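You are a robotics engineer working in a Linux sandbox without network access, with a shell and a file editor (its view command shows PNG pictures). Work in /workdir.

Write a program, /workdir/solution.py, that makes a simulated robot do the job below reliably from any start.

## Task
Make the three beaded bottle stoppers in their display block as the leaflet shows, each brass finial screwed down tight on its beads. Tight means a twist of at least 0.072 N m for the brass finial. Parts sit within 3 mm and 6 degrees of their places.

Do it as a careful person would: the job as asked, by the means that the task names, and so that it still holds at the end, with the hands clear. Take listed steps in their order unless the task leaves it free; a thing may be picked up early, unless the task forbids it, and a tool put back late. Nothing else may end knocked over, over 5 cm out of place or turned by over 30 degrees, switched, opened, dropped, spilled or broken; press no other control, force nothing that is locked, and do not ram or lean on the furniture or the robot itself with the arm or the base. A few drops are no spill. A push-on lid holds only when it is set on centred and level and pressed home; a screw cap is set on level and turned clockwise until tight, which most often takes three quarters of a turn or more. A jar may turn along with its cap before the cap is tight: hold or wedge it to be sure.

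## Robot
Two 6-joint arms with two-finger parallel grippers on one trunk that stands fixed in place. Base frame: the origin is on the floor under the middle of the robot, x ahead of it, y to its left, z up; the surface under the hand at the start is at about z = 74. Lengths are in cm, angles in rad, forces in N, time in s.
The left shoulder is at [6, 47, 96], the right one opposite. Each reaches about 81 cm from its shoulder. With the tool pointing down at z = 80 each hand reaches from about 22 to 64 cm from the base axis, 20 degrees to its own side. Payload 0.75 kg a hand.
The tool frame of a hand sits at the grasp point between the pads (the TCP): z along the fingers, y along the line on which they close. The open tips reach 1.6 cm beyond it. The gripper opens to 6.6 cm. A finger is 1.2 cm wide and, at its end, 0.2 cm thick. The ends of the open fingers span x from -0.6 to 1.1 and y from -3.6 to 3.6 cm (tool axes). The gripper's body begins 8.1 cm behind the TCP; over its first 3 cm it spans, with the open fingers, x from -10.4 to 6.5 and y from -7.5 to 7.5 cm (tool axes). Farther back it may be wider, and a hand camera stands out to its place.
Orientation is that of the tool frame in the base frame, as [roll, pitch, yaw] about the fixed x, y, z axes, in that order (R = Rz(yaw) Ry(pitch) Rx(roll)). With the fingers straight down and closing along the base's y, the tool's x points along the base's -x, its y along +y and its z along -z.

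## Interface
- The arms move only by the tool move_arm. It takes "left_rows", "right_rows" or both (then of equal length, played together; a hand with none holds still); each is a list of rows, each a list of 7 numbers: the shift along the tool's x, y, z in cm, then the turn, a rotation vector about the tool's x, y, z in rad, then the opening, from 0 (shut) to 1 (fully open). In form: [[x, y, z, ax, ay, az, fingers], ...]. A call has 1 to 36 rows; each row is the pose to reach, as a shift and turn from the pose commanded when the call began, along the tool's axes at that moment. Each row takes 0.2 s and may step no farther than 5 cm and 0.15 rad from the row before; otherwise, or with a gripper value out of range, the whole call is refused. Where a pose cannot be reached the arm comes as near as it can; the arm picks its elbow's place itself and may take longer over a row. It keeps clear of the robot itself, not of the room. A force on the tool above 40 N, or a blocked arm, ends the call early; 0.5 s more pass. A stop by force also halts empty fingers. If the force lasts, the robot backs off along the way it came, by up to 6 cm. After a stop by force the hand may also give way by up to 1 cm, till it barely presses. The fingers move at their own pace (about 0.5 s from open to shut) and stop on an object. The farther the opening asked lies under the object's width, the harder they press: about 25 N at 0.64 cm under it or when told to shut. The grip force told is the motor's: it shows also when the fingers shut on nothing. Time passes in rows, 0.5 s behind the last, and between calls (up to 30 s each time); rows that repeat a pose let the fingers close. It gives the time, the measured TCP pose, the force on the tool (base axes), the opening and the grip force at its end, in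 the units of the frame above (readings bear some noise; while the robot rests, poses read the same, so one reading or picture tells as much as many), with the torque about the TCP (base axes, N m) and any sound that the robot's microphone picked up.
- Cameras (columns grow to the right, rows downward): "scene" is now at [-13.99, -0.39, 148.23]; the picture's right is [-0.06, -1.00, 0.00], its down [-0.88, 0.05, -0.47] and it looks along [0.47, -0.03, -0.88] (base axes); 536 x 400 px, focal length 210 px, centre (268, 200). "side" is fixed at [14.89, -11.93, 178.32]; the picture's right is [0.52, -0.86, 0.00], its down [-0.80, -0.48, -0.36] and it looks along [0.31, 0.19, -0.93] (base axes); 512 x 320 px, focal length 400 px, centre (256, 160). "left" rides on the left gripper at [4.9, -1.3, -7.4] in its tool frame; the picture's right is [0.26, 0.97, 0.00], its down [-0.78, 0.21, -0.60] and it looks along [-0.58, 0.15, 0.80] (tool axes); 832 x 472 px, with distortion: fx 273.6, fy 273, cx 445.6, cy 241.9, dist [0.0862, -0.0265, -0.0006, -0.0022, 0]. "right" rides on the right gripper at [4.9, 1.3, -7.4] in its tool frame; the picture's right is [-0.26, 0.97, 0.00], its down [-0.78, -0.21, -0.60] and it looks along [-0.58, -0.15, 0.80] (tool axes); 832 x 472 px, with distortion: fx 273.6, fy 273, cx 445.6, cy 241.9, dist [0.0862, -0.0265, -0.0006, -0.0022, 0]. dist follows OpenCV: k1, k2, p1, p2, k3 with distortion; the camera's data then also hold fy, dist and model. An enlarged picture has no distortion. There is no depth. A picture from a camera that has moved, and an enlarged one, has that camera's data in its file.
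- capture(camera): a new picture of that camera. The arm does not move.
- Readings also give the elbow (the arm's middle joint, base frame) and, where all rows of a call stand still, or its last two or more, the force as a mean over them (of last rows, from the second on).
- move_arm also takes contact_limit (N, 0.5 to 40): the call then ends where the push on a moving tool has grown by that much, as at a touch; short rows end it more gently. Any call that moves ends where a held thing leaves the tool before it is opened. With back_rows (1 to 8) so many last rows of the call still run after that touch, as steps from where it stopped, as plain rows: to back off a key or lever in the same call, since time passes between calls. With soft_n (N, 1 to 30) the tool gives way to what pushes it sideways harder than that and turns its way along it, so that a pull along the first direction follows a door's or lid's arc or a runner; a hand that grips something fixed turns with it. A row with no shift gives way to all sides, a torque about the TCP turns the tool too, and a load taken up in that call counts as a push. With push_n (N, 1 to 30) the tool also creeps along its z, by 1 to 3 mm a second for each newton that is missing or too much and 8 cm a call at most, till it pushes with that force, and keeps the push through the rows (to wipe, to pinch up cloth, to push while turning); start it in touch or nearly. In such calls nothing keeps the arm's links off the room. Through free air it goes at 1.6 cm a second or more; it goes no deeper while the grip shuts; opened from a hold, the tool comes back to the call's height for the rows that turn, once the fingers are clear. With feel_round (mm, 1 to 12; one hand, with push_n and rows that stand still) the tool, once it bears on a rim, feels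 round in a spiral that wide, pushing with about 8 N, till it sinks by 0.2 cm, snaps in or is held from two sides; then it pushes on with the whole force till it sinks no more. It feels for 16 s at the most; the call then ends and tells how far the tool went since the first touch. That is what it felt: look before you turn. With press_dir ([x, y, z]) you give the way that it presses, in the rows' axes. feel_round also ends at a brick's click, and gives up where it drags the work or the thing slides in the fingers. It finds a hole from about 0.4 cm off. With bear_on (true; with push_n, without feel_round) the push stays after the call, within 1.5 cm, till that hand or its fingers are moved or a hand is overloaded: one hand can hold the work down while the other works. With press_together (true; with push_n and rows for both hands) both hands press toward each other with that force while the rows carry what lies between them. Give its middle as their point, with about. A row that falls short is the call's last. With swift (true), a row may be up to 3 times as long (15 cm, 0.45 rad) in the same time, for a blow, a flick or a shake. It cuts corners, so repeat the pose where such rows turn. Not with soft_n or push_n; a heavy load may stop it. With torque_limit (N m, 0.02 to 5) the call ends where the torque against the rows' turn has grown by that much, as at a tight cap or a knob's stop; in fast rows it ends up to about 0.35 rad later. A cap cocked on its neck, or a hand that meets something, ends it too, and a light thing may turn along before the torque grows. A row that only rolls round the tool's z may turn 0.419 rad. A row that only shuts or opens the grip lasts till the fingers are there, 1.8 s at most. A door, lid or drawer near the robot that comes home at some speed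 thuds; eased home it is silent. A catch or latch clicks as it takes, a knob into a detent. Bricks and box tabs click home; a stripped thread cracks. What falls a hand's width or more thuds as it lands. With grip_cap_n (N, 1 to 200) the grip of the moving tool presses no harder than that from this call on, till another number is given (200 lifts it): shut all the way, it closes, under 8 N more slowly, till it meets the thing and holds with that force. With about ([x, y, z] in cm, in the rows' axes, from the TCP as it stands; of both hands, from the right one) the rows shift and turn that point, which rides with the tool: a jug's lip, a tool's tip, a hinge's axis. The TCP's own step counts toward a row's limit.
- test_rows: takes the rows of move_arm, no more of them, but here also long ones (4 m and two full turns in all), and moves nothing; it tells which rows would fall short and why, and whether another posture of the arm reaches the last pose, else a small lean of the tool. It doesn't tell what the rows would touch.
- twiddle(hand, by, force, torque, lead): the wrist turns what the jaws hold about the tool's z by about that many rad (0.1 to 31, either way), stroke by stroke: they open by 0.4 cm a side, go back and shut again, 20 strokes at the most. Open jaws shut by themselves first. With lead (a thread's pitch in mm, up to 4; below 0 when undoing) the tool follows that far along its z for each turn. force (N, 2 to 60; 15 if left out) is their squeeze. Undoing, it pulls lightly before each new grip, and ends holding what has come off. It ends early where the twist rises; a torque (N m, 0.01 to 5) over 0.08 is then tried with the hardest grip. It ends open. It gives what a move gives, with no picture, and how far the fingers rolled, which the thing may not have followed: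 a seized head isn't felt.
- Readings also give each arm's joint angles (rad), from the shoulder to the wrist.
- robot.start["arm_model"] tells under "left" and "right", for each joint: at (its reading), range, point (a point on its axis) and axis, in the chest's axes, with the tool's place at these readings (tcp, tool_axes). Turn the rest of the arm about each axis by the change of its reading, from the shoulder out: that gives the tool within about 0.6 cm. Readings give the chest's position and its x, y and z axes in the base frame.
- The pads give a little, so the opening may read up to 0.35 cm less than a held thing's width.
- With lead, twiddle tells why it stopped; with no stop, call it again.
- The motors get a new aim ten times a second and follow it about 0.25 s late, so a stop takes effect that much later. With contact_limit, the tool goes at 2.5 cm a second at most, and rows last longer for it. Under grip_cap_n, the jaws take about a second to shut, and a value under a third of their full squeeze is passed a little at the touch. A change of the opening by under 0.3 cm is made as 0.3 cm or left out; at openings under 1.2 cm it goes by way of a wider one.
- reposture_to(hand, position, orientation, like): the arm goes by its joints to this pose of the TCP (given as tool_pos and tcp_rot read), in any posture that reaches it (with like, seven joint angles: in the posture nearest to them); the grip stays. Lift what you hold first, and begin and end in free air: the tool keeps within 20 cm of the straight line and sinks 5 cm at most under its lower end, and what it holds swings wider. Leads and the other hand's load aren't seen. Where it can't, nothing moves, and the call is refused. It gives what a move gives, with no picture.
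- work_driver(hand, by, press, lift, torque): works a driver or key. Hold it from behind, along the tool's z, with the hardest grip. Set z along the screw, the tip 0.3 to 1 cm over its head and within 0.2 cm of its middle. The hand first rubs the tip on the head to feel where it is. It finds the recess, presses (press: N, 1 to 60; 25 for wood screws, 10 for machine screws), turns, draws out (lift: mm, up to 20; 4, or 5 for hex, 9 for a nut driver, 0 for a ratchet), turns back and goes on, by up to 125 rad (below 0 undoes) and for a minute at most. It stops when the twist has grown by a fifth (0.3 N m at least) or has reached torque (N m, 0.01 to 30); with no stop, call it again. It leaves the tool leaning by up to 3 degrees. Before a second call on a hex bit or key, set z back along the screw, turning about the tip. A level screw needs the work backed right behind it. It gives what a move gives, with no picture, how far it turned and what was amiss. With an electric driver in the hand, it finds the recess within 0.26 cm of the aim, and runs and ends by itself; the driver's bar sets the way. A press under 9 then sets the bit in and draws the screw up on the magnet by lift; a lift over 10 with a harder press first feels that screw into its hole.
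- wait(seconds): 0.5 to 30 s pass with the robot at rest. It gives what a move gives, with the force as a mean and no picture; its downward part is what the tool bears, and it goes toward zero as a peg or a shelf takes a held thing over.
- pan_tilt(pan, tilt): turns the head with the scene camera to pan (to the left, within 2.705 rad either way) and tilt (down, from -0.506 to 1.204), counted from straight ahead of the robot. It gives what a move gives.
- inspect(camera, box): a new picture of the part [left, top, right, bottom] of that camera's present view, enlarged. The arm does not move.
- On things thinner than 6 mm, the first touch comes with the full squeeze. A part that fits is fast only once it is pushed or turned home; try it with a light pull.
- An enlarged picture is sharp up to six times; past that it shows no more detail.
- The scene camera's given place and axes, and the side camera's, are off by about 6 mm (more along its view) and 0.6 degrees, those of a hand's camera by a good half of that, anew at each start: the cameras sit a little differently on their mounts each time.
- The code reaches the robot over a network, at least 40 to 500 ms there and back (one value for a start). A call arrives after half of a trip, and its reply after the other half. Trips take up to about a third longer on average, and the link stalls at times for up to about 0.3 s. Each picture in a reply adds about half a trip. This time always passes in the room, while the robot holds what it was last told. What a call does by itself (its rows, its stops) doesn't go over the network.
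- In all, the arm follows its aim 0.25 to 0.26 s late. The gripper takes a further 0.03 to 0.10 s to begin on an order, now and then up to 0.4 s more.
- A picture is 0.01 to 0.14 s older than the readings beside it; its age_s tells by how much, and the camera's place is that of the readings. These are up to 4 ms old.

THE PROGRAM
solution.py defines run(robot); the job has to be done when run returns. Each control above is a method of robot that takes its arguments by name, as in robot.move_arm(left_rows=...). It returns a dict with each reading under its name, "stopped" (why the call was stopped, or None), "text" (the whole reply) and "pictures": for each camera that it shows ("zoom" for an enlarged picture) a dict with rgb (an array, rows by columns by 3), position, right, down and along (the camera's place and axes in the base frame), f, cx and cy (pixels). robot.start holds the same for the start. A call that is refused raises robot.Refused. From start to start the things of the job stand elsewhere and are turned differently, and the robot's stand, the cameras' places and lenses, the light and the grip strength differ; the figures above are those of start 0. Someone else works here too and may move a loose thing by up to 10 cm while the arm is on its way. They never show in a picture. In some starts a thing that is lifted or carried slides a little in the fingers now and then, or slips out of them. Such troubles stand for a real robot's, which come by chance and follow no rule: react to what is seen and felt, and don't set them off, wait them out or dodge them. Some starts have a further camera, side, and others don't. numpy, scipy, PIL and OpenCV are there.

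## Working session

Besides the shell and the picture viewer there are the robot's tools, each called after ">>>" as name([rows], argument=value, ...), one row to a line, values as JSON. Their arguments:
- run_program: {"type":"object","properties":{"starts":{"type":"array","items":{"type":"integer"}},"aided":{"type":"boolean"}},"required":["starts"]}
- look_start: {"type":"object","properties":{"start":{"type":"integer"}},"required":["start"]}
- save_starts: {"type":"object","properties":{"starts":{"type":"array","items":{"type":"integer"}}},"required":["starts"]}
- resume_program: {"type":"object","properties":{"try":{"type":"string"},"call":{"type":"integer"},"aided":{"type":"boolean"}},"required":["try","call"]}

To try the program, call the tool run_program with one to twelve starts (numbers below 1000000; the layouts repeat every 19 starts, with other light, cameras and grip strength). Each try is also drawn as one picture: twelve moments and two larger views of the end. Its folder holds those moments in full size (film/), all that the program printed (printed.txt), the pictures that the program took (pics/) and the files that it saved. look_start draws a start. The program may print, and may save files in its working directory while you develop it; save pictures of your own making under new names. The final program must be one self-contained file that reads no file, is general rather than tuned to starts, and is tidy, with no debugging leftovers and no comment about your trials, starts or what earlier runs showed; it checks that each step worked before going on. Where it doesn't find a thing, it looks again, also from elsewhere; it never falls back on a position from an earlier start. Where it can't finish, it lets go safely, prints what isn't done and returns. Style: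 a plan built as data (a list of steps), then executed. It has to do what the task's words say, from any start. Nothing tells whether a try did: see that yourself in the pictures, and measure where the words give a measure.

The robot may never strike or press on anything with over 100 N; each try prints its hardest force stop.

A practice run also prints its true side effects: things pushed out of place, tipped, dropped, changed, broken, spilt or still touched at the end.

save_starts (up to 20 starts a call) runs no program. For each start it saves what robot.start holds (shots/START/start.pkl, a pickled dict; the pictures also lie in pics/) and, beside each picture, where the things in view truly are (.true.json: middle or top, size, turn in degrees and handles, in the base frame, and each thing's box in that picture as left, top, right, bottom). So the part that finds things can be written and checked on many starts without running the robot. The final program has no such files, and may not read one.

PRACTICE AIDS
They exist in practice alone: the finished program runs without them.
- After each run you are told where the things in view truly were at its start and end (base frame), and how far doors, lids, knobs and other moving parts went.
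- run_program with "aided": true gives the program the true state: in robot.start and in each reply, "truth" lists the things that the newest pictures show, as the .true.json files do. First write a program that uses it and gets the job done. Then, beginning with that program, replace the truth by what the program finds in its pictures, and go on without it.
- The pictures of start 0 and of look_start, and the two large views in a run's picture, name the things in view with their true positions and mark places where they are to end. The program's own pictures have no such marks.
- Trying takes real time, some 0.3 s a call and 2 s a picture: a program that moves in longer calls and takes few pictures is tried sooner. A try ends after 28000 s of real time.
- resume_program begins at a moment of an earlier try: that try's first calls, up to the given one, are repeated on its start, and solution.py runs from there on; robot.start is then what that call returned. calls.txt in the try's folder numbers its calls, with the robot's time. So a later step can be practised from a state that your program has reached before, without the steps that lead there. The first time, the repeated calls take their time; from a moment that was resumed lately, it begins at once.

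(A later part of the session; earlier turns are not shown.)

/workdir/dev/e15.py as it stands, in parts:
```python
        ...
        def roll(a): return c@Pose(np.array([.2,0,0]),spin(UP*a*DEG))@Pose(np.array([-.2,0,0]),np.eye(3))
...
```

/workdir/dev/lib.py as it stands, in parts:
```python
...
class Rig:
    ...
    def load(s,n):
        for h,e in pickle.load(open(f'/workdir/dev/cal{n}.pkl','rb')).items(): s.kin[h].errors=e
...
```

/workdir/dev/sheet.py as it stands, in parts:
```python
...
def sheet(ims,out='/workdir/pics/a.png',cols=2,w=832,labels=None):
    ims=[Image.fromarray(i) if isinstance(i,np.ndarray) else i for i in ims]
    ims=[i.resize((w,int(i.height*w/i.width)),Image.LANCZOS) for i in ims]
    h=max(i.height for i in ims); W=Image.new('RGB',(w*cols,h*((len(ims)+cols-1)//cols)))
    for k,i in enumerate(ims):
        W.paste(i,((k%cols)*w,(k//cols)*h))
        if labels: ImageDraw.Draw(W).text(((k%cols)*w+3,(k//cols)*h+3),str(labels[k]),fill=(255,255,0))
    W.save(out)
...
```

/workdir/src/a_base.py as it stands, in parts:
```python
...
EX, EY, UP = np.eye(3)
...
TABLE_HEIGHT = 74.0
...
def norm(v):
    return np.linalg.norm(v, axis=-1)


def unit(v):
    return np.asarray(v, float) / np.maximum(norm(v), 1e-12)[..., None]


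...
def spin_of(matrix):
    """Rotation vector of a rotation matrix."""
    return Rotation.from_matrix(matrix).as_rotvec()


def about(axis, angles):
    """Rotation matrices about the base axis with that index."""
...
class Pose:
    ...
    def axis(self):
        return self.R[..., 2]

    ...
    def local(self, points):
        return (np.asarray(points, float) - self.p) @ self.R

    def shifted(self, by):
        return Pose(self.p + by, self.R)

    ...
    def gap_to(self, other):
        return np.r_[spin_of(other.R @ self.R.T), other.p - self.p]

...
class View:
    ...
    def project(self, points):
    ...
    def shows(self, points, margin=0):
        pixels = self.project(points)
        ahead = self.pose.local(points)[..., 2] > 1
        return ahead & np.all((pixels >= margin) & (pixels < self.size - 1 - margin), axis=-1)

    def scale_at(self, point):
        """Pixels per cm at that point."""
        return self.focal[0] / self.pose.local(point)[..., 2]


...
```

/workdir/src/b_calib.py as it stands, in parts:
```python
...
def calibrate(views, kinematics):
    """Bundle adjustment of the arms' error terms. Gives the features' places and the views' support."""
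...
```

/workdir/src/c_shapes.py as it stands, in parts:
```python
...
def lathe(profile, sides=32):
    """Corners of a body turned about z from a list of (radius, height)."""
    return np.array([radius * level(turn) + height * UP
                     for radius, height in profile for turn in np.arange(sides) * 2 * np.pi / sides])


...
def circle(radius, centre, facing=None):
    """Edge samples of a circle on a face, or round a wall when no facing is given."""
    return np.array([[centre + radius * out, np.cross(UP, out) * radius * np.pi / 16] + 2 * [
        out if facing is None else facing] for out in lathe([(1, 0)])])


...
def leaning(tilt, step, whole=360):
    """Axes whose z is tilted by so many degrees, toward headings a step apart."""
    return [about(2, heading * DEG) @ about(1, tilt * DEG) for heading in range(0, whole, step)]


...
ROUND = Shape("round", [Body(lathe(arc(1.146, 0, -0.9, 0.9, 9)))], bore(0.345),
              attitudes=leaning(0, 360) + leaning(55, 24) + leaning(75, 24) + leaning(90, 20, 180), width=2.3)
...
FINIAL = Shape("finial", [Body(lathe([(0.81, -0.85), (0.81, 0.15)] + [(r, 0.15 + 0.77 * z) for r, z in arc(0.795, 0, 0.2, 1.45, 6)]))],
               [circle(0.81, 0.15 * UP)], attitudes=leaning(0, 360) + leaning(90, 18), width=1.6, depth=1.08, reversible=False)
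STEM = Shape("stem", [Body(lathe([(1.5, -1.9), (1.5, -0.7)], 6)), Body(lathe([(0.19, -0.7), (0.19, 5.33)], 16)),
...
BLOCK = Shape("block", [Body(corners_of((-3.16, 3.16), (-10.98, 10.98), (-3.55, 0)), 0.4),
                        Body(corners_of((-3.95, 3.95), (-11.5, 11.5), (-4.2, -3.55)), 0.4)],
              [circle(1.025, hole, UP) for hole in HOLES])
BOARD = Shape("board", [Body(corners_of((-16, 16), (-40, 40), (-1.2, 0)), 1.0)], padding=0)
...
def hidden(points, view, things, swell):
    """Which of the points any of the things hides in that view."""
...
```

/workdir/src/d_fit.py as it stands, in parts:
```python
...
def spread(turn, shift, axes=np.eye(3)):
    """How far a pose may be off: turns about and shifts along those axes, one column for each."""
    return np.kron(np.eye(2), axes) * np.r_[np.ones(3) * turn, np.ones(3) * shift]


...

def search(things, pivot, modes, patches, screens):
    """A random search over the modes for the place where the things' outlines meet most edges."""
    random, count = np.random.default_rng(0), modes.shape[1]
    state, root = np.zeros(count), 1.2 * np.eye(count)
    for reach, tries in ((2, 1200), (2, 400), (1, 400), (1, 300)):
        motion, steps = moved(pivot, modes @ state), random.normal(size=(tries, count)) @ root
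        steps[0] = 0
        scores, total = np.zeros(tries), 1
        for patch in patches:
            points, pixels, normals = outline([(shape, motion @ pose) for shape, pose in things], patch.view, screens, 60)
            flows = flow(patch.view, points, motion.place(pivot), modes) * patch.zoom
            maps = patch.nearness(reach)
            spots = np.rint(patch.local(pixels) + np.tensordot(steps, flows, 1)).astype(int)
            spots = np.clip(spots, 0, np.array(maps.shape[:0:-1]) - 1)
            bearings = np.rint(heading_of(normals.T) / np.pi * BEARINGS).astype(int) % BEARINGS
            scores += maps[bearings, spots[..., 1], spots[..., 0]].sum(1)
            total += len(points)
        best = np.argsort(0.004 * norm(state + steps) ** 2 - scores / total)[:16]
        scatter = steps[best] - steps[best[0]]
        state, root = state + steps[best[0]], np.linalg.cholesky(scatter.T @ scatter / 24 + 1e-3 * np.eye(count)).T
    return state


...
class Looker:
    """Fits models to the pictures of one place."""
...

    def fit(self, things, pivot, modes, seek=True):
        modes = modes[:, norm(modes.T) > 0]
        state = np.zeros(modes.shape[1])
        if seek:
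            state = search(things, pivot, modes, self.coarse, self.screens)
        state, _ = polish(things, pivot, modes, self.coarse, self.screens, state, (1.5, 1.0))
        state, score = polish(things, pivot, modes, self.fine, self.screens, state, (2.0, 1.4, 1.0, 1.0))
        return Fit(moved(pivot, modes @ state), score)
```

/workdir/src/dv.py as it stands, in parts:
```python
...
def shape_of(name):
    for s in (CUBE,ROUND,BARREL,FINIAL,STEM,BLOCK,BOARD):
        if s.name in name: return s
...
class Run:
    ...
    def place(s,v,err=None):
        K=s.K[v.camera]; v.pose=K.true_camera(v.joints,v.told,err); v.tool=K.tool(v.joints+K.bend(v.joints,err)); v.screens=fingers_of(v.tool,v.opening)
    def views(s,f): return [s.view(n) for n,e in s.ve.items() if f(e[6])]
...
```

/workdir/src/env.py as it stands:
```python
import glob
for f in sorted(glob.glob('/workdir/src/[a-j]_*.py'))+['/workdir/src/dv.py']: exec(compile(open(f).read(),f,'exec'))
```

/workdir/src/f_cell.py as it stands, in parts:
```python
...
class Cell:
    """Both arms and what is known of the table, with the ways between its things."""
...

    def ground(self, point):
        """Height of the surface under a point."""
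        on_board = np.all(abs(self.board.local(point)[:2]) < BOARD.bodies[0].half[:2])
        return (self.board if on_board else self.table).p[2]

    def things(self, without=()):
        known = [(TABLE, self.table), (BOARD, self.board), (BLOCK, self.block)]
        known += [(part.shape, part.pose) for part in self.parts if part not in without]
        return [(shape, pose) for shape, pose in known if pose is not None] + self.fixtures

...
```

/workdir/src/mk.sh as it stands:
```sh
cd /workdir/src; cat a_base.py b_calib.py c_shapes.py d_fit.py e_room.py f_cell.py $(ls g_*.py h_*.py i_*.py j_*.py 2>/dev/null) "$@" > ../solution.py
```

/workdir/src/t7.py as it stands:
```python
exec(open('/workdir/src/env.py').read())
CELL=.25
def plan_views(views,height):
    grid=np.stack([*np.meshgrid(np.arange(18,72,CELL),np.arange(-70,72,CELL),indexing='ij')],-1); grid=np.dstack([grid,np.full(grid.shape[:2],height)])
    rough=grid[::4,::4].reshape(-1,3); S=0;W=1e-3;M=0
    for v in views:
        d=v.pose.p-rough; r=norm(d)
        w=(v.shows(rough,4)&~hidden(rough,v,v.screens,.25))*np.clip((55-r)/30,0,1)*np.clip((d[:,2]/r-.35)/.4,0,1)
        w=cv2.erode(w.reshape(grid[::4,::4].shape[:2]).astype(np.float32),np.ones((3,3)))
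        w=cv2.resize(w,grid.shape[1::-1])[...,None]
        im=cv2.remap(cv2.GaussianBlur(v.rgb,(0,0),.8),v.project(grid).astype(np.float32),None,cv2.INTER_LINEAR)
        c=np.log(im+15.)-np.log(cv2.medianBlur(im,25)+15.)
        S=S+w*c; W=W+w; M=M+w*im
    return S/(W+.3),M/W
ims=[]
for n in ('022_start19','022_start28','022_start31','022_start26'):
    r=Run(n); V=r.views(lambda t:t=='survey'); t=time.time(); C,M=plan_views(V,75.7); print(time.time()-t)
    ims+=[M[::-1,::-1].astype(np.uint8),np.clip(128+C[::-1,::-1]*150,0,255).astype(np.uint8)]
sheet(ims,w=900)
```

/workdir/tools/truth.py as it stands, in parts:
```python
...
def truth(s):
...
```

```bash
cd /workdir/src; python3 t7.py; cat t8.py; cat ../tools/truth.py ../dev/truth.py 2>/dev/null | head -30; cat ../tools/sheet.py ../dev/sheet.py 2>/dev/null | head -30; python3 -c "
exec(open('/workdir/src/env.py').read())
for t in truth(9): print(t)
"
```

```text
1.2133550643920898
0.9509925842285156
0.8284306526184082
0.8449475765228271
exec(open('/workdir/src/env.py').read())
# colour clusters
D={}
for n in sorted(os.listdir('/workdir/runs')):
    if not n.startswith('022'): continue
    r=Run(n); V=r.views(lambda t:t=='survey')
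    for t in truth(r.seed):
        S,P=rest_pose(t)
        if S in(BLOCK,BOARD,STEM): continue
        W=[v for v in V if v.shows(P.p,20) and not hidden(P.p[None],v,v.screens+[rest_pose(b) for b in truth(r.seed) if 'block' in b['name']],.4)[0]]
        W=sorted(W,key=lambda v:norm(v.pose.p-P.p))[:5]
        f=Looker(W,P.p,2).fit([(S,P)],P.p,spread(.05,.3)); Q=f.motion@P
        C=[]
        for v in W:
            u=v.project(Q.p)+lathe([(.3,0),(.5,0),(.65,0)],12)[:,:2]*v.scale_at(Q.p); u=np.rint(u).astype(int); c=v.rgb[u[:,1],u[:,0]].astype(float); C.append(np.median(c/c.sum(1,keepdims=True),0))
        C=np.array(C); D.setdefault(t['name'],[]).append(np.r_[np.median(C,0),C.std(0).max(),f.score,t['tilt']])
for k in sorted(D): d=np.array(D[k]); print(k,d.mean(0)[:3].round(3),d.std(0)[:3].round(3),'view sd',d[:,3].max().round(3),'scores',d[:,4].round(2),d[:,5].max())
import json,glob,pickle
def truth(s):
    T={}
    for f in glob.glob(f'/workdir/shots/{s}/pics/*.true.json'):
        j=json.load(open(f))
        for t in j['things']:
            t=dict(t); t.pop('box',None)
            T[json.dumps(t)]=t
    return [T[k] for k in sorted(T)]
import sys,pickle,numpy as np
from PIL import Image,ImageDraw
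def sheet(ims,out='/workdir/pics/a.png',cols=2,w=832,labels=None):
    ims=[Image.fromarray(i) if isinstance(i,np.ndarray) else i for i in ims]
    ims=[i.resize((w,int(i.height*w/i.width)),Image.LANCZOS) for i in ims]
    h=max(i.height for i in ims); W=Image.new('RGB',(w*cols,h*((len(ims)+cols-1)//cols)))
    for k,i in enumerate(ims):
        W.paste(i,((k%cols)*w,(k//cols)*h))
        if labels: ImageDraw.Draw(W).text(((k%cols)*w+3,(k//cols)*h+3),str(labels[k]),fill=(255,255,0))
    W.save(out)
if __name__=='__main__':
    L=pickle.load(open(f'/workdir/runs/{sys.argv[1]}/log.pkl','rb'))
    idx=eval(sys.argv[2]) if len(sys.argv)>2 else range(len(L))
    cols=int(sys.argv[3]) if len(sys.argv)>3 else 2
    sheet([L[i]['pic']['rgb'] for i in idx],cols=cols,w=min(832,1664//cols),labels=[f"{i} {L[i]['tag']}" for i in idx])
{'name': 'blue round bead', 'centre': [26.6, 7.8, 76.1], 'size': [2.3, 2.3, 1.8], 'yaw': 104.0, 'tilt': 0, 'foot_top_z': [75.2, 77.0]}
{'name': 'brass finial', 'centre': [31.4, -33.8, 76.1], 'size': [1.6, 1.6, 1.7], 'yaw': -105.0, 'tilt': 0, 'foot_top_z': [75.2, 76.9]}
{'name': 'brass finial', 'centre': [42.3, -18.8, 76.1], 'size': [1.6, 1.6, 1.7], 'yaw': 103.0, 'tilt': 0, 'foot_top_z': [75.2, 76.9]}
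{'name': 'brass finial', 'centre': [50.8, -42.2, 76.1], 'size': [1.6, 1.6, 1.7], 'yaw': -59.0, 'tilt': 0, 'foot_top_z': [75.2, 76.9]}
{'name': 'display block', 'centre': [47.0, -4.0, 77.3], 'size': [23.2, 8.0, 4.2], 'yaw': -90.0, 'tilt': 0, 'foot_top_z': [75.2, 79.4]}
{'name': 'pink barrel bead', 'centre': [54.7, 7.0, 76.1], 'size': [1.8, 1.8, 1.8], 'yaw': 147.0, 'tilt': 0, 'foot_top_z': [75.2, 77.0]}
{'name': 'pink cube bead', 'centre': [32.2, 11.4, 76.1], 'size': [1.9, 1.9, 1.8], 'yaw': -145.0, 'tilt': 0, 'foot_top_z': [75.2, 77.0]}
{'name': 'purple cube bead', 'centre': [27.2, 12.5, 76.1], 'size': [1.9, 1.9, 1.8], 'yaw': -105.0, 'tilt': 0, 'foot_top_z': [75.2, 77.0]}
{'name': 'stopper stem', 'centre': [47.1, -23.0, 76.5], 'size': [3.0, 2.6, 10.7], 'yaw': -90.0, 'tilt': 90, 'foot_top_z': [75.2, 77.8]}
{'name': 'stopper stem', 'centre': [47.1, -29.2, 76.5], 'size': [3.0, 2.6, 10.7], 'yaw': -90.0, 'tilt': 90, 'foot_top_z': [75.2, 77.8]}
{'name': 'stopper stem', 'centre': [47.1, -35.4, 76.5], 'size': [3.0, 2.6, 10.7], 'yaw': -90.0, 'tilt': 90, 'foot_top_z': [75.2, 77.8]}
{'name': 'teal barrel bead', 'centre': [27.2, 22.8, 76.1], 'size': [1.8, 1.8, 1.8], 'yaw': -17.0, 'tilt': 0, 'foot_top_z': [75.2, 77.0]}
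{'name': 'teal cube bead', 'centre': [44.1, 38.1, 74.9], 'size': [1.9, 1.9, 1.8], 'yaw': -175.0, 'tilt': 90, 'foot_top_z': [74.0, 75.9]}
{'name': 'white barrel bead', 'centre': [31.1, 38.0, 74.8], 'size': [1.8, 1.8, 1.8], 'yaw': 5.0, 'tilt': 90, 'foot_top_z': [73.7, 76.0]}
{'name': 'white round bead', 'centre': [36.8, -13.3, 76.1], 'size': [2.3, 2.3, 1.8], 'yaw': 47.0, 'tilt': 0, 'foot_top_z': [75.2, 77.0]}
{'name': 'yellow round bead', 'centre': [32.7, 3.4, 76.1], 'size': [2.3, 2.3, 1.8], 'yaw': 81.0, 'tilt': 0, 'foot_top_z': [75.2, 77.0]}
```

View /workdir/pics/a.png

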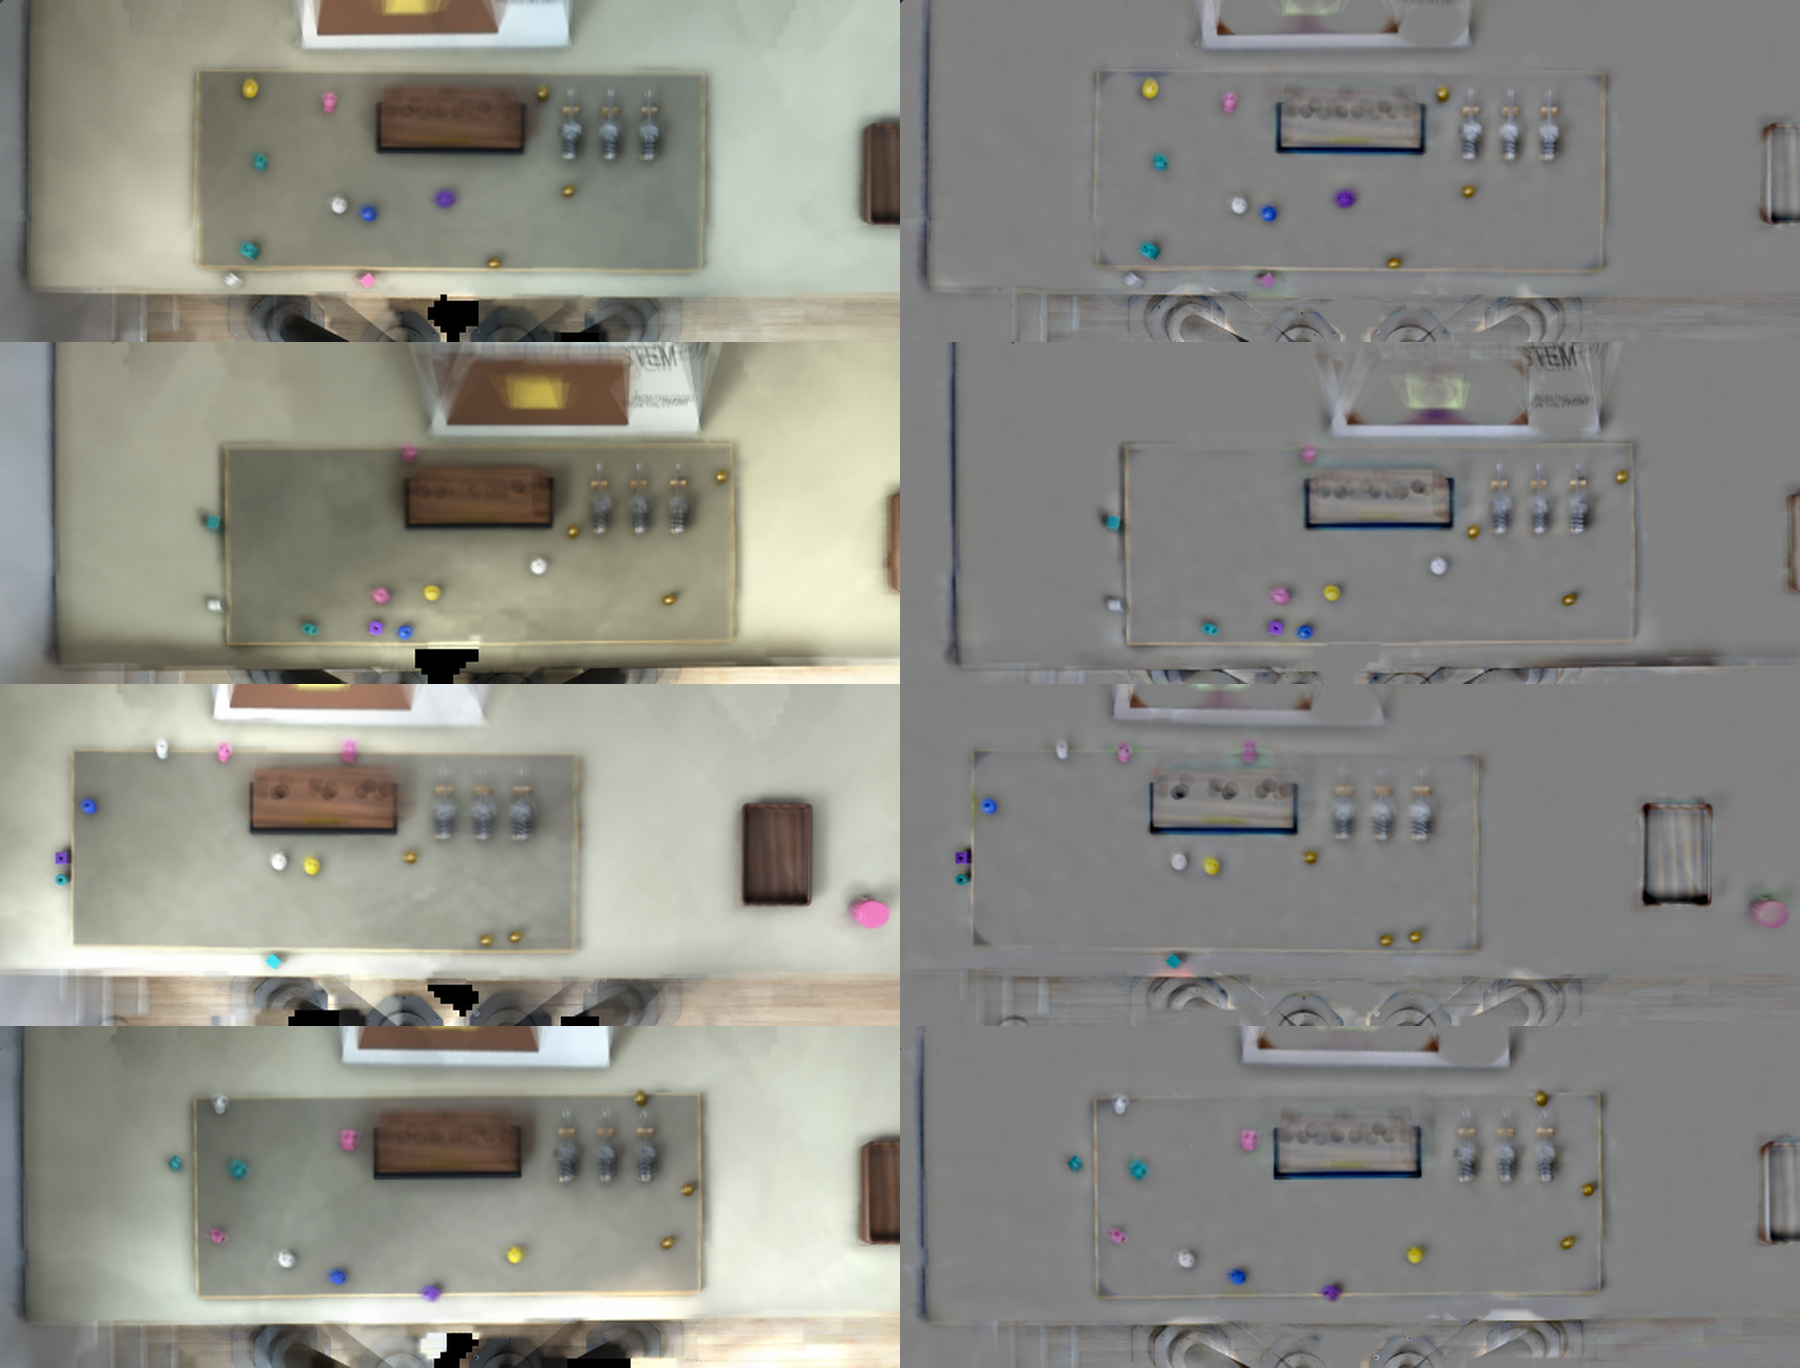

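```bash
cd /workdir/src; python3 -c "
exec(open('/workdir/src/env.py').read())
for s in range(19):
    T=truth(s); b=[t for t in T if 'block' in t['name']][0]
    print(s,len(T),b['centre'][:2],' '.join('%s%s(%.0f,%.0f%s)'%(t['name'].split()[0][:2],t['name'].split()[1][:1],t['centre'][0],t['centre'][1],'' if t['tilt']==0 else ',T%d'%t['tilt']) for t in T if 'bead' in t['name'] or 'fini' in t['name']), [t['name'] for t in T if not any(k in t['name'] for k in ('bead','fini','stem','block'))])
"; ls /workdir/shots | head -50
```

```text
0 16 [52.0, 1.0] blr(38,14) brf(30,-6) brf(42,-18) brf(57,-14) pib(56,20) pic(28,14,T90) puc(40,2) teb(46,31) tec(32,32) whb(28,36,T90) whr(39,18) yer(58,33) []
1 16 [52.0, 11.0] blr(29,53,T125) brf(30,12) brf(41,6) brf(54,-26) pib(35,13) pic(60,30) puc(52,27) teb(48,46) tec(56,47) whb(50,34) whr(43,46) yer(59,11) []
2 17 [57.0, -4.0] blr(37,2) brf(40,-13) brf(53,-18) brf(65,-24) pib(45,32) pic(37,11) puc(37,31) teb(56,10) tec(54,28) whb(46,-0) whr(43,5) yer(37,22) ['beige project board']
3 17 [52.0, 1.0] blr(44,6) brf(38,8) brf(42,-33) brf(49,-35) pib(60,6) pic(49,40) puc(57,26) teb(39,3) tec(30,3) whb(38,-1) whr(41,12) yer(54,38) ['beige project board']
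4 17 [52.0, -4.0] blr(45,20) brf(33,-33) brf(35,-9) brf(53,-39) pib(33,13) pic(44,2) puc(48,11) teb(39,8) tec(41,34) whb(26,-4,T180) whr(31,39,T180) yer(44,11) ['beige project board']
5 17 [52.0, 1.0] blr(37,34) brf(37,6) brf(45,-40) brf(59,-10) pib(60,12) pic(36,38) puc(58,23) teb(48,39) tec(41,42) whb(32,11) whr(34,18) yer(60,7) ['beige project board']
6 15 [57.0, -4.0] blr(59,17) brf(42,-5) pib(41,12) pic(59,36) puc(32,13,T90) teb(57,12) tec(35,35) whb(36,18) whr(43,25) yer(40,-14) ['beige project board']
7 17 [52.0, 1.0] blr(32,18) brf(37,-34) brf(46,-37) brf(60,-30) pib(39,38) pic(54,16) puc(30,4) teb(51,44,T90) tec(49,34) whb(60,37) whr(35,26) yer(36,-10) ['beige project board']
8 17 [52.0, 1.0] blr(38,24) brf(33,-23) brf(40,-39) brf(43,-26) pib(31,17) pic(60,-7) puc(30,32) teb(28,5,T90) tec(47,19) whb(48,27) whr(39,8) yer(46,35) ['beige project board']
9 16 [47.0, -4.0] blr(27,8) brf(31,-34) brf(42,-19) brf(51,-42) pib(55,7) pic(32,11) puc(27,12) teb(27,23) tec(44,38,T90) whb(31,38,T90) whr(37,-13) yer(33,3) []
10 17 [52.0, 1.0] blr(40,8) brf(31,-6) brf(32,-14) brf(43,-34) pib(30,38) pic(54,27) puc(50,17) teb(36,1) tec(59,35) whb(38,30) whr(46,35) yer(41,-3) ['beige project board']
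11 17 [52.0, 1.0] blr(34,6) brf(31,-28) brf(39,5) brf(40,-6) pib(59,22) pic(48,35) puc(33,14) teb(44,11) tec(34,35) whb(61,30) whr(58,16) yer(56,41) ['beige project board']
12 17 [52.0, 21.0] blr(52,58) brf(31,-5) brf(32,-9) brf(44,7) pib(60,37) pic(61,17) puc(44,62) teb(40,62) tec(28,29,T90) whb(61,46) whr(43,28) yer(43,23) ['beige project board']
13 17 [57.0, -4.0] blr(61,33) brf(35,-29) brf(37,11) brf(43,-27) pib(42,0) pic(40,26) puc(64,22) teb(44,9) tec(37,-4) whb(45,-8) whr(38,32) yer(47,3) ['beige project board']
14 16 [47.0, -4.0] blr(33,7) brf(37,-30) brf(38,-12) brf(38,-8) pib(31,18) pic(36,34) puc(48,28) teb(26,0) tec(33,13) whb(33,28) whr(33,-13) yer(52,17) []
15 17 [57.0, -4.0] blr(49,18) brf(37,-42) brf(38,-15) brf(47,-20) pib(38,36) pic(39,18) puc(36,27) teb(55,35) tec(35,13) whb(46,8) whr(46,-1) yer(66,21) ['beige project board']
16 17 [52.0, 1.0] blr(61,25) brf(35,-26) brf(36,-17) brf(44,-6) pib(60,34) pic(32,10) puc(44,37) teb(36,1) tec(38,10) whb(30,1) whr(55,39) yer(54,34) ['beige project board']
17 17 [52.0, 1.0] blr(60,18) brf(43,-36) brf(46,-40,T88) brf(55,-36) pib(46,36) pic(42,9) puc(48,29) teb(32,13) tec(30,7) whb(53,39) whr(61,34) yer(35,17) ['beige project board']
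18 17 [52.0, 1.0] blr(35,12) brf(35,8) brf(36,-2) brf(50,-13) pib(47,30) pic(39,15) puc(51,35) teb(59,24) tec(27,15,T90) whb(49,26) whr(42,9) yer(36,-7) ['beige project board']
0
1
10
11
12
13
14
15
16
17
18
2
3
4
5
6
7
8
9
```

```bash
cd /workdir/src; python3 - <<'E'
import re
s=open('d_fit.py').read()
s=s.replace('''def search(things, pivot, modes, patches, screens):
    """A random search over the modes for the place where the things' outlines meet most edges."""''','''def search(things, pivot, modes, patches, screens, rounds=((2, 1200), (2, 400), (1, 400), (1, 300))):
    """A random search over the modes for the state in which the things' outlines meet most edges."""''')
s=s.replace("    for reach, tries in ((2, 1200), (2, 400), (1, 400), (1, 300)):\n","    for reach, tries in rounds:\n")
s=s.replace("1e-3 * np.eye(count)).T\n    return state\n","1e-3 * np.eye(count)).T\n    return state, scores[best[0]] / total\n")
s=s.replace("            state = search(things,","            state, _ = search(things,")
s=s.replace('''    def fit(self, things''','''    def glance(self, shape, pose, slack):
        """Roughly how well the shape fits when it is only shifted."""
        modes = spread(0, slack)[:, 3:5]
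        return search([(shape, pose)], pose.p, modes, self.coarse, self.screens, ((1, 600),))[1]

    def fit(self, things''')
open('d_fit.py','w').write(s)
s=open('f_cell.py').read()
a=s.index('    def ground('); b=s.index('    def things(')
s=s[:a]+'''    def ground(self, places):
        """Height of the surface at these places."""
        height = self.table.p[2]
        for shape, pose in ((BOARD, self.board), (BLOCK, self.block)):
            offsets = (np.asarray(places)[..., :2] - pose.p[:2]) @ pose.R[:2, :2]
            height = np.where(np.all(abs(offsets) < shape.bodies[0].half[:2] + 0.3, axis=-1), pose.p[2], height)
        return height

'''+s[b:]
open('f_cell.py','w').write(s)
s=open('c_shapes.py').read()
s=s.replace("attitudes=leaning(0, 360) + leaning(90, 18), width=1.6","attitudes=leaning(0, 360) + leaning(90, 18) + leaning(180, 360), width=1.6")
open('c_shapes.py','w').write(s)
E
cat > g_sight.py <<'E'


# ------------------------------------------------------------ finding things

COLOURS = {"blue": (0.17, 0.26, 0.57), "brass": (0.46, 0.38, 0.16), "pink": (0.42, 0.24, 0.34),
           "purple": (0.30, 0.20, 0.50), "teal": (0.14, 0.425, 0.43), "white": (0.325, 0.34, 0.34),
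           "yellow": (0.44, 0.41, 0.14)}
MESH = 0.25
GRID = np.stack(np.meshgrid(np.arange(18, 74, MESH), np.arange(-70, 74, MESH), indexing="ij"), -1)


def plan_view(views, heights, screens=()):
    """The views laid onto a surface over the grid: its colours, and their contrast to their surroundings."""
    surface = np.dstack([GRID, np.broadcast_to(heights, GRID.shape[:2])])
    rough = surface[2::4, 2::4]
    points, colours, contrast, total = rough.reshape(-1, 3), 0, 0, 1e-3
    for view in views:
        back = view.pose.p - points
        weight = np.clip((55 - norm(back)) / 30, 0, 1) * np.clip((unit(back)[:, 2] - 0.35) / 0.4, 0, 1)
        weight *= view.shows(points, 4) & ~hidden(points, view, view.screens + list(screens), 0.25)
        weight = cv2.erode(weight.reshape(rough.shape[:2]).astype(np.float32), np.ones((3, 3)))
        weight = cv2.resize(weight, GRID.shape[1::-1])[..., None]
        image = cv2.remap(cv2.GaussianBlur(view.rgb, (0, 0), 0.8), view.project(surface).astype(np.float32),
                          None, cv2.INTER_LINEAR)
        contrast += weight * np.log((image + 15.0) / (cv2.medianBlur(image, 25) + 15.0))
        colours, total = colours + weight * image, total + weight
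    return colours / total, contrast / (total + 0.3)


def box_sum(plan, depth, width):
    return cv2.boxFilter(plan, -1, (int(width / MESH) | 1, int(depth / MESH) | 1), normalize=False,
                         borderType=cv2.BORDER_CONSTANT)


def peaks(plan, count, spacing):
    """Grid indices of a plan's highest peaks."""
    tops = np.argwhere((plan > 0) & (plan == cv2.dilate(plan, np.ones((2 * int(spacing / MESH) + 1,) * 2))))
    return sorted(map(tuple, tops), key=lambda at: -plan[at])[:count]


def spottiness(contrast):
    """How much each place stands out from its surroundings in every direction, as a bead does."""
    soft = cv2.GaussianBlur(contrast, (0, 0), 0.35 / MESH)
    steps = np.array([(7, 0), (5, 5), (0, 7), (-5, 5)])
    return np.min([norm(soft - (np.roll(soft, step, (0, 1)) + np.roll(soft, -step, (0, 1))) / 2) for step in steps], 0)


def best_views(views, place, screens, count):
    clear = [view for view in views
             if view.shows(place, 15) and not hidden(place[None], view, view.screens + screens, 0.4)[0]]
    return sorted(clear, key=lambda view: norm(view.pose.p - place))[:count]


def colours_at(views, place):
    """The parts' colours that the views may show at that place."""
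    shares = []
    for view in views:
        pixels = view.project(place) + lathe([(0.3, 0), (0.5, 0), (0.65, 0)], 12)[:, :2] * view.scale_at(place)
        columns, rows = np.clip(np.rint(pixels), 0, view.size - 1).astype(int).T
        samples = view.rgb[rows, columns] + 1.0
        shares += list(samples / samples.sum(1, keepdims=True))
    misses = {name: norm(np.median(shares, axis=0) - share) for name, share in COLOURS.items()}
    return [name for name, miss in misses.items() if miss < min(0.1, min(misses.values()) + 0.045)]


def recognise(looker, shape, guesses, slack):
    """Score and pose of the best fit of a resting shape, from the likeliest of the guesses."""
    fits = []
    for guess in sorted(guesses, key=lambda guess: -looker.glance(shape, guess, slack))[:4]:
        tilt = 0.15 if shape is ROUND and guess.axis[2] < 0.9 else 0.03
        fit = looker.fit([(shape, guess)], guess.p, spread([tilt, tilt, 0.15], [slack, slack, 0.15]))
        fits.append((fit.score, fit.motion @ guess))
    return max(fits, key=lambda fit: fit[0])


def find_large(views, shape, plan, height, count):
    """Score and pose of the block or the board, from a plan's peaks."""
    fits = []
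    for at in peaks(plan, count, 5):
        guess = Pose(np.r_[GRID[at], height])
        looker = Looker(best_views(views, guess.p, [], 8), guess.p, shape.radius, grains=(0.4, 0.1))
        fit = looker.fit([(shape, guess)], guess.p, spread([0.005, 0.005, 0.03], [1.2, 0.8, 0.3]))
        fits.append((fit.score, fit.motion @ guess))
    print(shape.name,[(round(s,2),p.p) for s,p in fits])  #DEV
    return max(fits, key=lambda fit: fit[0], default=(0, None))
E
cat > t9.py <<'E'
exec(open('/workdir/src/env.py').read())
ims=[]
for n in sorted(os.listdir('/workdir/runs')):
    if not n.startswith('022'): continue
    r=Run(n); V=r.views(lambda t:t=='survey'); t=time.time(); print(n,[x['centre'] for x in truth(r.seed) if 'block' in x['name']])
    M,C=plan_view(V,TABLE_HEIGHT+5.4)
    wood=np.clip(np.log((M[...,0]+5)/(M[...,1]+5)),0,.3)
    sc,block=find_large(V,BLOCK,2*box_sum(wood,6.3,22)-box_sum(wood,10,26),79.4,4); print(time.time()-t)
    M,C=plan_view(V,block.p[2]-4.2)
    rim=np.clip(C[...,0]-C[...,2],0,.1)
    sc,board=find_large(V,BOARD,box_sum(rim,32.5,80.5)-box_sum(rim,30.5,78.5),block.p[2]-4.2,2); print(time.time()-t, block.gap_to(board), np.degrees(spin_of(block.R)),np.degrees(spin_of(board.R)))
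    cell=Cell.__new__(Cell); cell.block,cell.board,cell.table=block,board,Pose(board.p-1.2*UP)
    M,C=plan_view(V,cell.ground(GRID)+.9,[(BLOCK,block)]); S=spottiness(C)
    T=[x for x in truth(r.seed) if shape_of(x['name']) not in (BLOCK,BOARD)]
    for at in peaks(S,36,1.5):
        p=np.r_[GRID[at],cell.ground(GRID[at])+.9]; x=min(T,key=lambda x:norm(p-x['centre'])); d=norm((p-x['centre'])[:2]); W=best_views(V,p,[(BLOCK,block)],5)
        if d<1.5 and 'stem' not in x['name']: print('%.2f/%.1f'%(S[at],d),end=' ')
        else: print('[%.2f %s]'%(S[at],''.join(c[0] for c in colours_at(W,p)) if W else '-'),end=' ')
    print()
    ims+=[np.clip(128+C[::-1,::-1]*150,0,255).astype(np.uint8),np.dstack([np.clip(S[::-1,::-1]*600,0,255).astype(np.uint8)]*3)]
sheet(ims[:8],w=800)
E
python3 t9.py
```

```text
022_start19 [[52.0, 1.0, 77.3]]
block [(np.float64(0.79), array([51.87,  0.72, 79.13])), (np.float64(0.25), array([68.87, 10.39, 79.82])), (np.float64(0.24), array([68.83,  4.73, 79.92])), (np.float64(0.32), array([21.26, 14.31, 78.67]))]
3.8565287590026855
board [(np.float64(0.75), array([45.71,  0.75, 74.64])), (np.float64(0.44), array([45.97, 27.46, 74.57]))]
7.851399183273315 [-0.    0.02  0.   -6.16  0.03 -4.5 ] [ 0.19 -0.25 -0.59] [ 0.09  0.92 -0.44]
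[0.93 -] [0.93 ] [0.88 ] [0.88 ] 0.81/0.1 [0.78 ] 0.75/0.9 0.70/0.4 [0.66 w] 0.61/0.5 0.61/0.2 [0.60 -] [0.59 -] [0.57 w] 0.57/0.6 [0.56 w] 0.54/0.8 0.53/0.4 [0.53 w] [0.52 w] [0.49 w] [0.48 w] [0.47 w] 0.44/0.4 [0.44 w] [0.43 w] [0.43 w] 0.39/0.7 0.39/0.3 [0.38 -] [0.38 w] [0.34 w] [0.34 -] [0.32 w] [0.29 w] [0.29 w] 
022_start20 [[52.0, 11.0, 77.3]]
block [(np.float64(0.78), array([51.77, 11.39, 79.23])), (np.float64(0.22), array([69.3 ,  9.46, 79.79])), (np.float64(0.11), array([ 49.04, -59.17,  79.91])), (np.float64(0.27), array([ 21.51, -15.03,  78.79]))]
3.2152767181396484
board [(np.float64(0.67), array([45.62, 11.38, 74.76])), (np.float64(0.41), array([ 45.86, -13.8 ,  74.59]))]
7.6471335887908936 [-0.01  0.03 -0.01 -6.15 -0.01 -4.47] [ 0.14 -0.5   0.58] [-0.2   1.07  0.23]
[1.35 ] [1.28 ] [1.08 b] [1.07 ] [1.07 b] [1.00 ] 0.90/0.7 [0.89 w] [0.88 w] 0.85/0.8 0.78/0.4 0.78/1.0 [0.77 w] [0.77 ] 0.66/0.7 [0.66 w] 0.65/0.8 [0.63 -] 0.61/0.7 [0.59 w] [0.58 w] 0.55/0.4 [0.54 w] [0.54 w] [0.53 w] [0.51 w] [0.50 w] [0.48 pw] [0.46 w] [0.46 w] [0.45 w] [0.44 w] [0.43 w] [0.41 -] [0.40 w] [0.39 -] 
022_start26 [[52.0, 1.0, 77.3]]
block [(np.float64(0.79), array([51.86,  1.35, 79.49])), (np.float64(0.22), array([70.75, -1.86, 79.54])), (np.float64(0.23), array([70.87,  4.13, 79.5 ])), (np.float64(0.25), array([ 43.45, -74.34,  80.05]))]
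3.2413747310638428
board [(np.float64(0.75), array([45.72,  1.64, 75.02])), (np.float64(0.37), array([ 46.11, -24.31,  74.59]))]
7.652704954147339 [-0.    0.03 -0.   -6.14  0.29 -4.48] [-0.05 -0.71  0.4 ] [-0.31  0.75  0.19]
[0.89 ] [0.87 ] 0.85/0.3 [0.85 ] 0.75/0.2 [0.72 ] 0.71/0.5 [0.69 w] 0.68/0.6 [0.67 ] 0.67/0.5 0.66/0.3 [0.64 -] 0.60/0.1 [0.59 w] [0.58 w] [0.55 ] [0.53 w] [0.52 -] 0.52/1.3 [0.51 w] 0.50/0.2 [0.47 -] [0.46 ] [0.45 w] [0.45 ] [0.44 w] 0.44/0.3 [0.43 w] 0.42/0.3 [0.40 w] 0.36/0.9 [0.34 w] [0.34 w] [0.33 w] [0.32 w] 
022_start28 [[47.0, -4.0, 77.3]]
block [(np.float64(0.77), array([46.51, -3.73, 79.16])), (np.float64(0.2), array([ 61.34, -15.85,  79.48])), (np.float64(0.2), array([ 61.11, -10.07,  79.71])), (np.float64(0.16), array([ 72.86, -21.07,  80.08]))]
2.4894332885742188
board [(np.float64(0.59), array([40.21, -3.89, 74.77])), (np.float64(0.35), array([ 40.68, -29.74,  75.35]))]
5.246439456939697 [ 0.01  0.02  0.01 -6.3  -0.16 -4.4 ] [ 0.01 -0.22  0.25] [0.34 0.82 0.82]
[1.13 b] [1.05 b] [0.98 b] 0.80/0.6 [0.71 b] 0.68/0.4 0.64/0.7 [0.64 b] [0.62 w] 0.57/0.4 [0.54 w] 0.54/0.9 [0.53 w] 0.52/1.2 0.52/0.7 0.51/0.8 [0.48 ] 0.47/0.5 [0.47 w] [0.46 -] [0.45 w] [0.45 w] [0.42 w] 0.42/0.9 [0.42 w] 0.40/0.6 [0.39 w] [0.38 w] [0.37 ] [0.37 w] [0.35 w] [0.35 w] 0.34/0.5 [0.33 w] [0.33 ] [0.32 w] 
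022_start31 [[52.0, 21.0, 77.3]]
block [(np.float64(0.74), array([52.37, 20.86, 79.3 ])), (np.float64(0.21), array([70.  , 24.22, 80.08])), (np.float64(0.2), array([70.17, 18.22, 79.96])), (np.float64(0.12), array([ 48.49, -54.44,  79.15]))]
2.2287964820861816
board [(np.float64(0.61), array([46.24, 20.98, 74.76])), (np.float64(0.28), array([ 41.32, -13.46,  74.72]))]
5.16272497177124 [ 0.    0.01 -0.   -6.12  0.12 -4.54] [-0.13  0.12 -0.49] [-0.04  0.73 -0.51]
[1.36 pw] [1.30 ] [1.26 ] [1.15 ] [1.04 ] [0.80 ] [0.79 -] [0.77 w] 0.76/0.7 [0.73 ] 0.71/0.9 [0.64 w] 0.62/0.3 0.60/0.5 0.60/0.5 0.57/0.7 0.51/0.5 0.51/0.6 [0.49 w] 0.47/0.5 [0.47 ] [0.41 w] [0.40 w] [0.40 w] [0.40 w] [0.37 w] [0.36 w] [0.35 w] 0.33/0.5 [0.32 w] [0.31 w] [0.30 w] [0.30 w] [0.29 w] [0.29 w] [0.28 w] 
022_start36 [[52.0, 1.0, 77.3]]
block [(np.float64(0.73), array([52.03,  1.5 , 79.58])), (np.float64(0.18), array([68.65, -3.63, 79.89])), (np.float64(0.24), array([ 41.98, -74.71,  79.75])), (np.float64(0.24), array([ 42.17, -74.69,  79.79]))]
1.998473882675171
board [(np.float64(0.69), array([45.9 ,  1.37, 75.05])), (np.float64(0.43), array([ 46.21, -24.51,  74.91]))]
6.320720672607422 [ 0.    0.03 -0.   -6.12 -0.14 -4.53] [-0.1  -0.62  0.53] [0.03 0.88 0.52]
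[0.93 ] [0.89 b] [0.88 b] [0.88 w] [0.83 w] 0.80/0.5 [0.78 w] [0.74 w] 0.72/0.4 0.72/0.5 [0.67 w] [0.62 w] [0.59 ] 0.57/0.4 [0.56 w] [0.56 w] 0.55/0.6 0.53/0.7 0.52/0.5 [0.51 ] 0.50/1.0 [0.49 ] [0.49 w] 0.48/0.2 0.48/0.5 [0.45 w] 0.45/1.2 [0.44 -] [0.41 w] [0.40 ] [0.40 ] 0.38/0.8 [0.36 w] [0.34 w] [0.33 w] [0.33 w] 
```

View /workdir/pics/a.png

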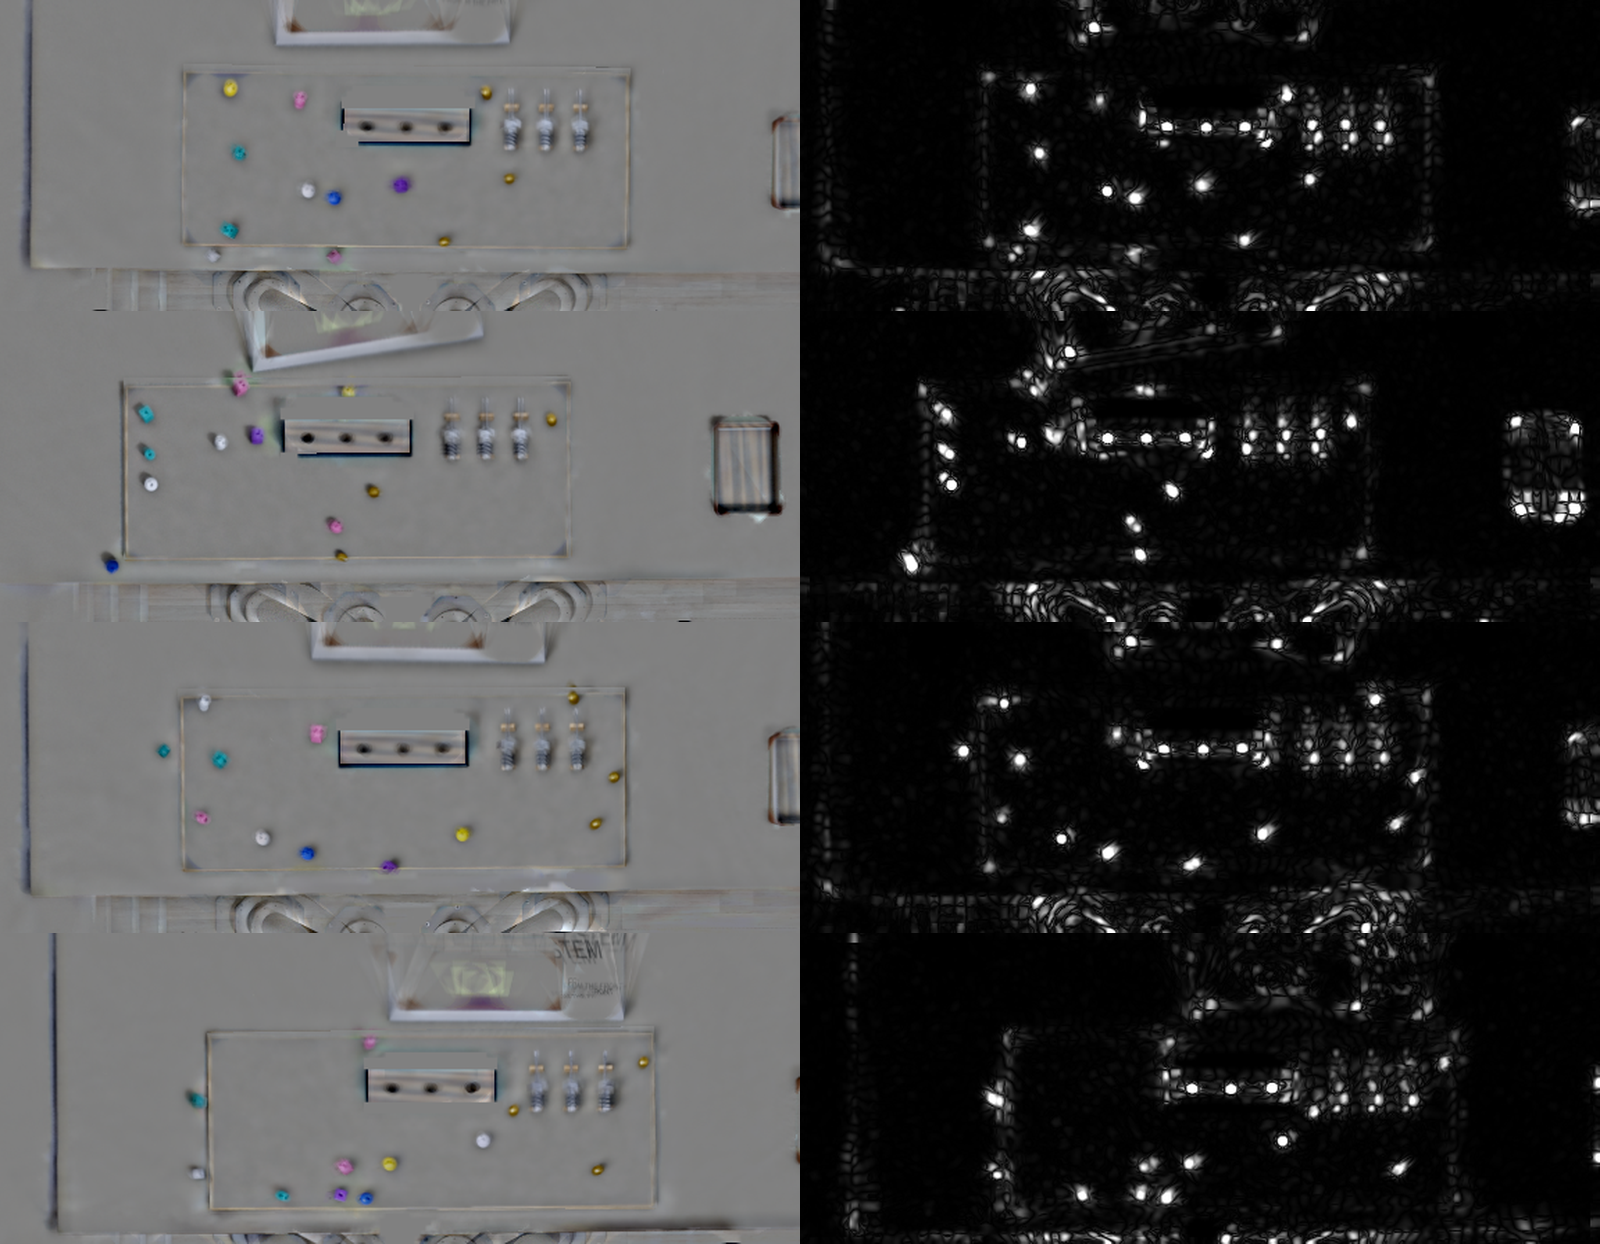

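```bash
cd /workdir/src; cat > t10.py <<'E'
exec(open('/workdir/src/env.py').read())
ims=[]
for n in sorted(os.listdir('/workdir/runs')):
    if not n.startswith('022'): continue
    r=Run(n); V=r.views(lambda t:t=='survey'); f=f'/workdir/dev/pts{r.seed}.pkl'
    if not os.path.exists(f): pickle.dump(calibrate(V,r.K)[0],open(f,'wb'))
    P=pickle.load(open(f,'rb')); b=[x['centre'] for x in truth(r.seed) if 'block' in x['name']][0]
    Q=P[(P[:,2]>78)&(P[:,0]>b[0]+7)&(P[:,0]<b[0]+45)]; keep=np.ones(len(Q),bool)
    A=np.c_[np.ones(len(Q)),Q[:,1]-b[1],Q[:,2]-74]
    for tol in (8,4,2,1,.5):
        c=np.linalg.lstsq(A[keep],Q[keep,0],rcond=None)[0]; keep=abs(A@c-Q[:,0])<tol
    print(n,len(Q),keep.sum(),c-[b[0],0,0],Q[keep].min(0),Q[keep].max(0))
    R=about(2,-np.arctan(c[1]))@about(1,np.arctan(c[2]/np.hypot(1,c[1]))); y=np.median(Q[keep,1]); L=Pose(np.array([c[0]+c[1]*(y-b[1]),y,74]),R)
    g=np.stack(np.meshgrid(0,np.arange(35,-35,-.125),np.arange(40,-5,-.125),indexing='ij'),-1)[0].transpose(1,0,2); W=L.place(g); S=0;T=1e-3
    for v in V:
        w=(v.shows(W,2)&~hidden(W.reshape(-1,3),v,v.screens,.2).reshape(W.shape[:2]))[...,None]
        S=S+w*cv2.remap(v.rgb,v.project(W).astype(np.float32),None,cv2.INTER_LINEAR).astype(float); T=T+w
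    im=(S/T).astype(np.uint8).copy()
    for p in L.local(Q[keep]): cv2.circle(im,(int((35-p[1])*8),int((40-p[2])*8)),1,(255,0,0),-1)
    ims.append(im)
sheet(ims,w=560,cols=3)
E
python3 t10.py; python3 -c "
import sys; sys.path.insert(0,'/workdir/tools'); sys.path.insert(0,'/workdir/dev')
from sheet import sheet
import pickle
ims=[pickle.load(open(f'/workdir/shots/{s}/start.pkl','rb'))['pictures']['scene']['rgb'][90:260,120:420] for s in range(19)]
sheet(ims,out='/workdir/pics/b.png',cols=4,w=420,labels=list(range(19)))"
```

```text
022_start19 359 354 [14.01 -0.01  0.58] [ 68.38 -17.1   78.05] [80.93 23.64 99.79]
022_start20 321 318 [13.49 -0.16  0.59] [ 67.74 -13.28  78.25] [83.81 29.87 99.96]
022_start26 388 382 [14.77  0.02  0.57] [ 68.88 -23.45  78.33] [ 82.03  16.76 100.26]
022_start28 250 248 [11.31 -0.    0.58] [ 60.62 -37.51  78.  ] [73.29  2.01 99.73]
022_start31 248 241 [15.04  0.02  0.57] [68.93 -3.28 78.4 ] [ 82.28  36.9  100.26]
022_start36 545 535 [12.27 -0.05  0.57] [ 66.68 -25.69  78.01] [ 80.29  15.63 100.44]
```

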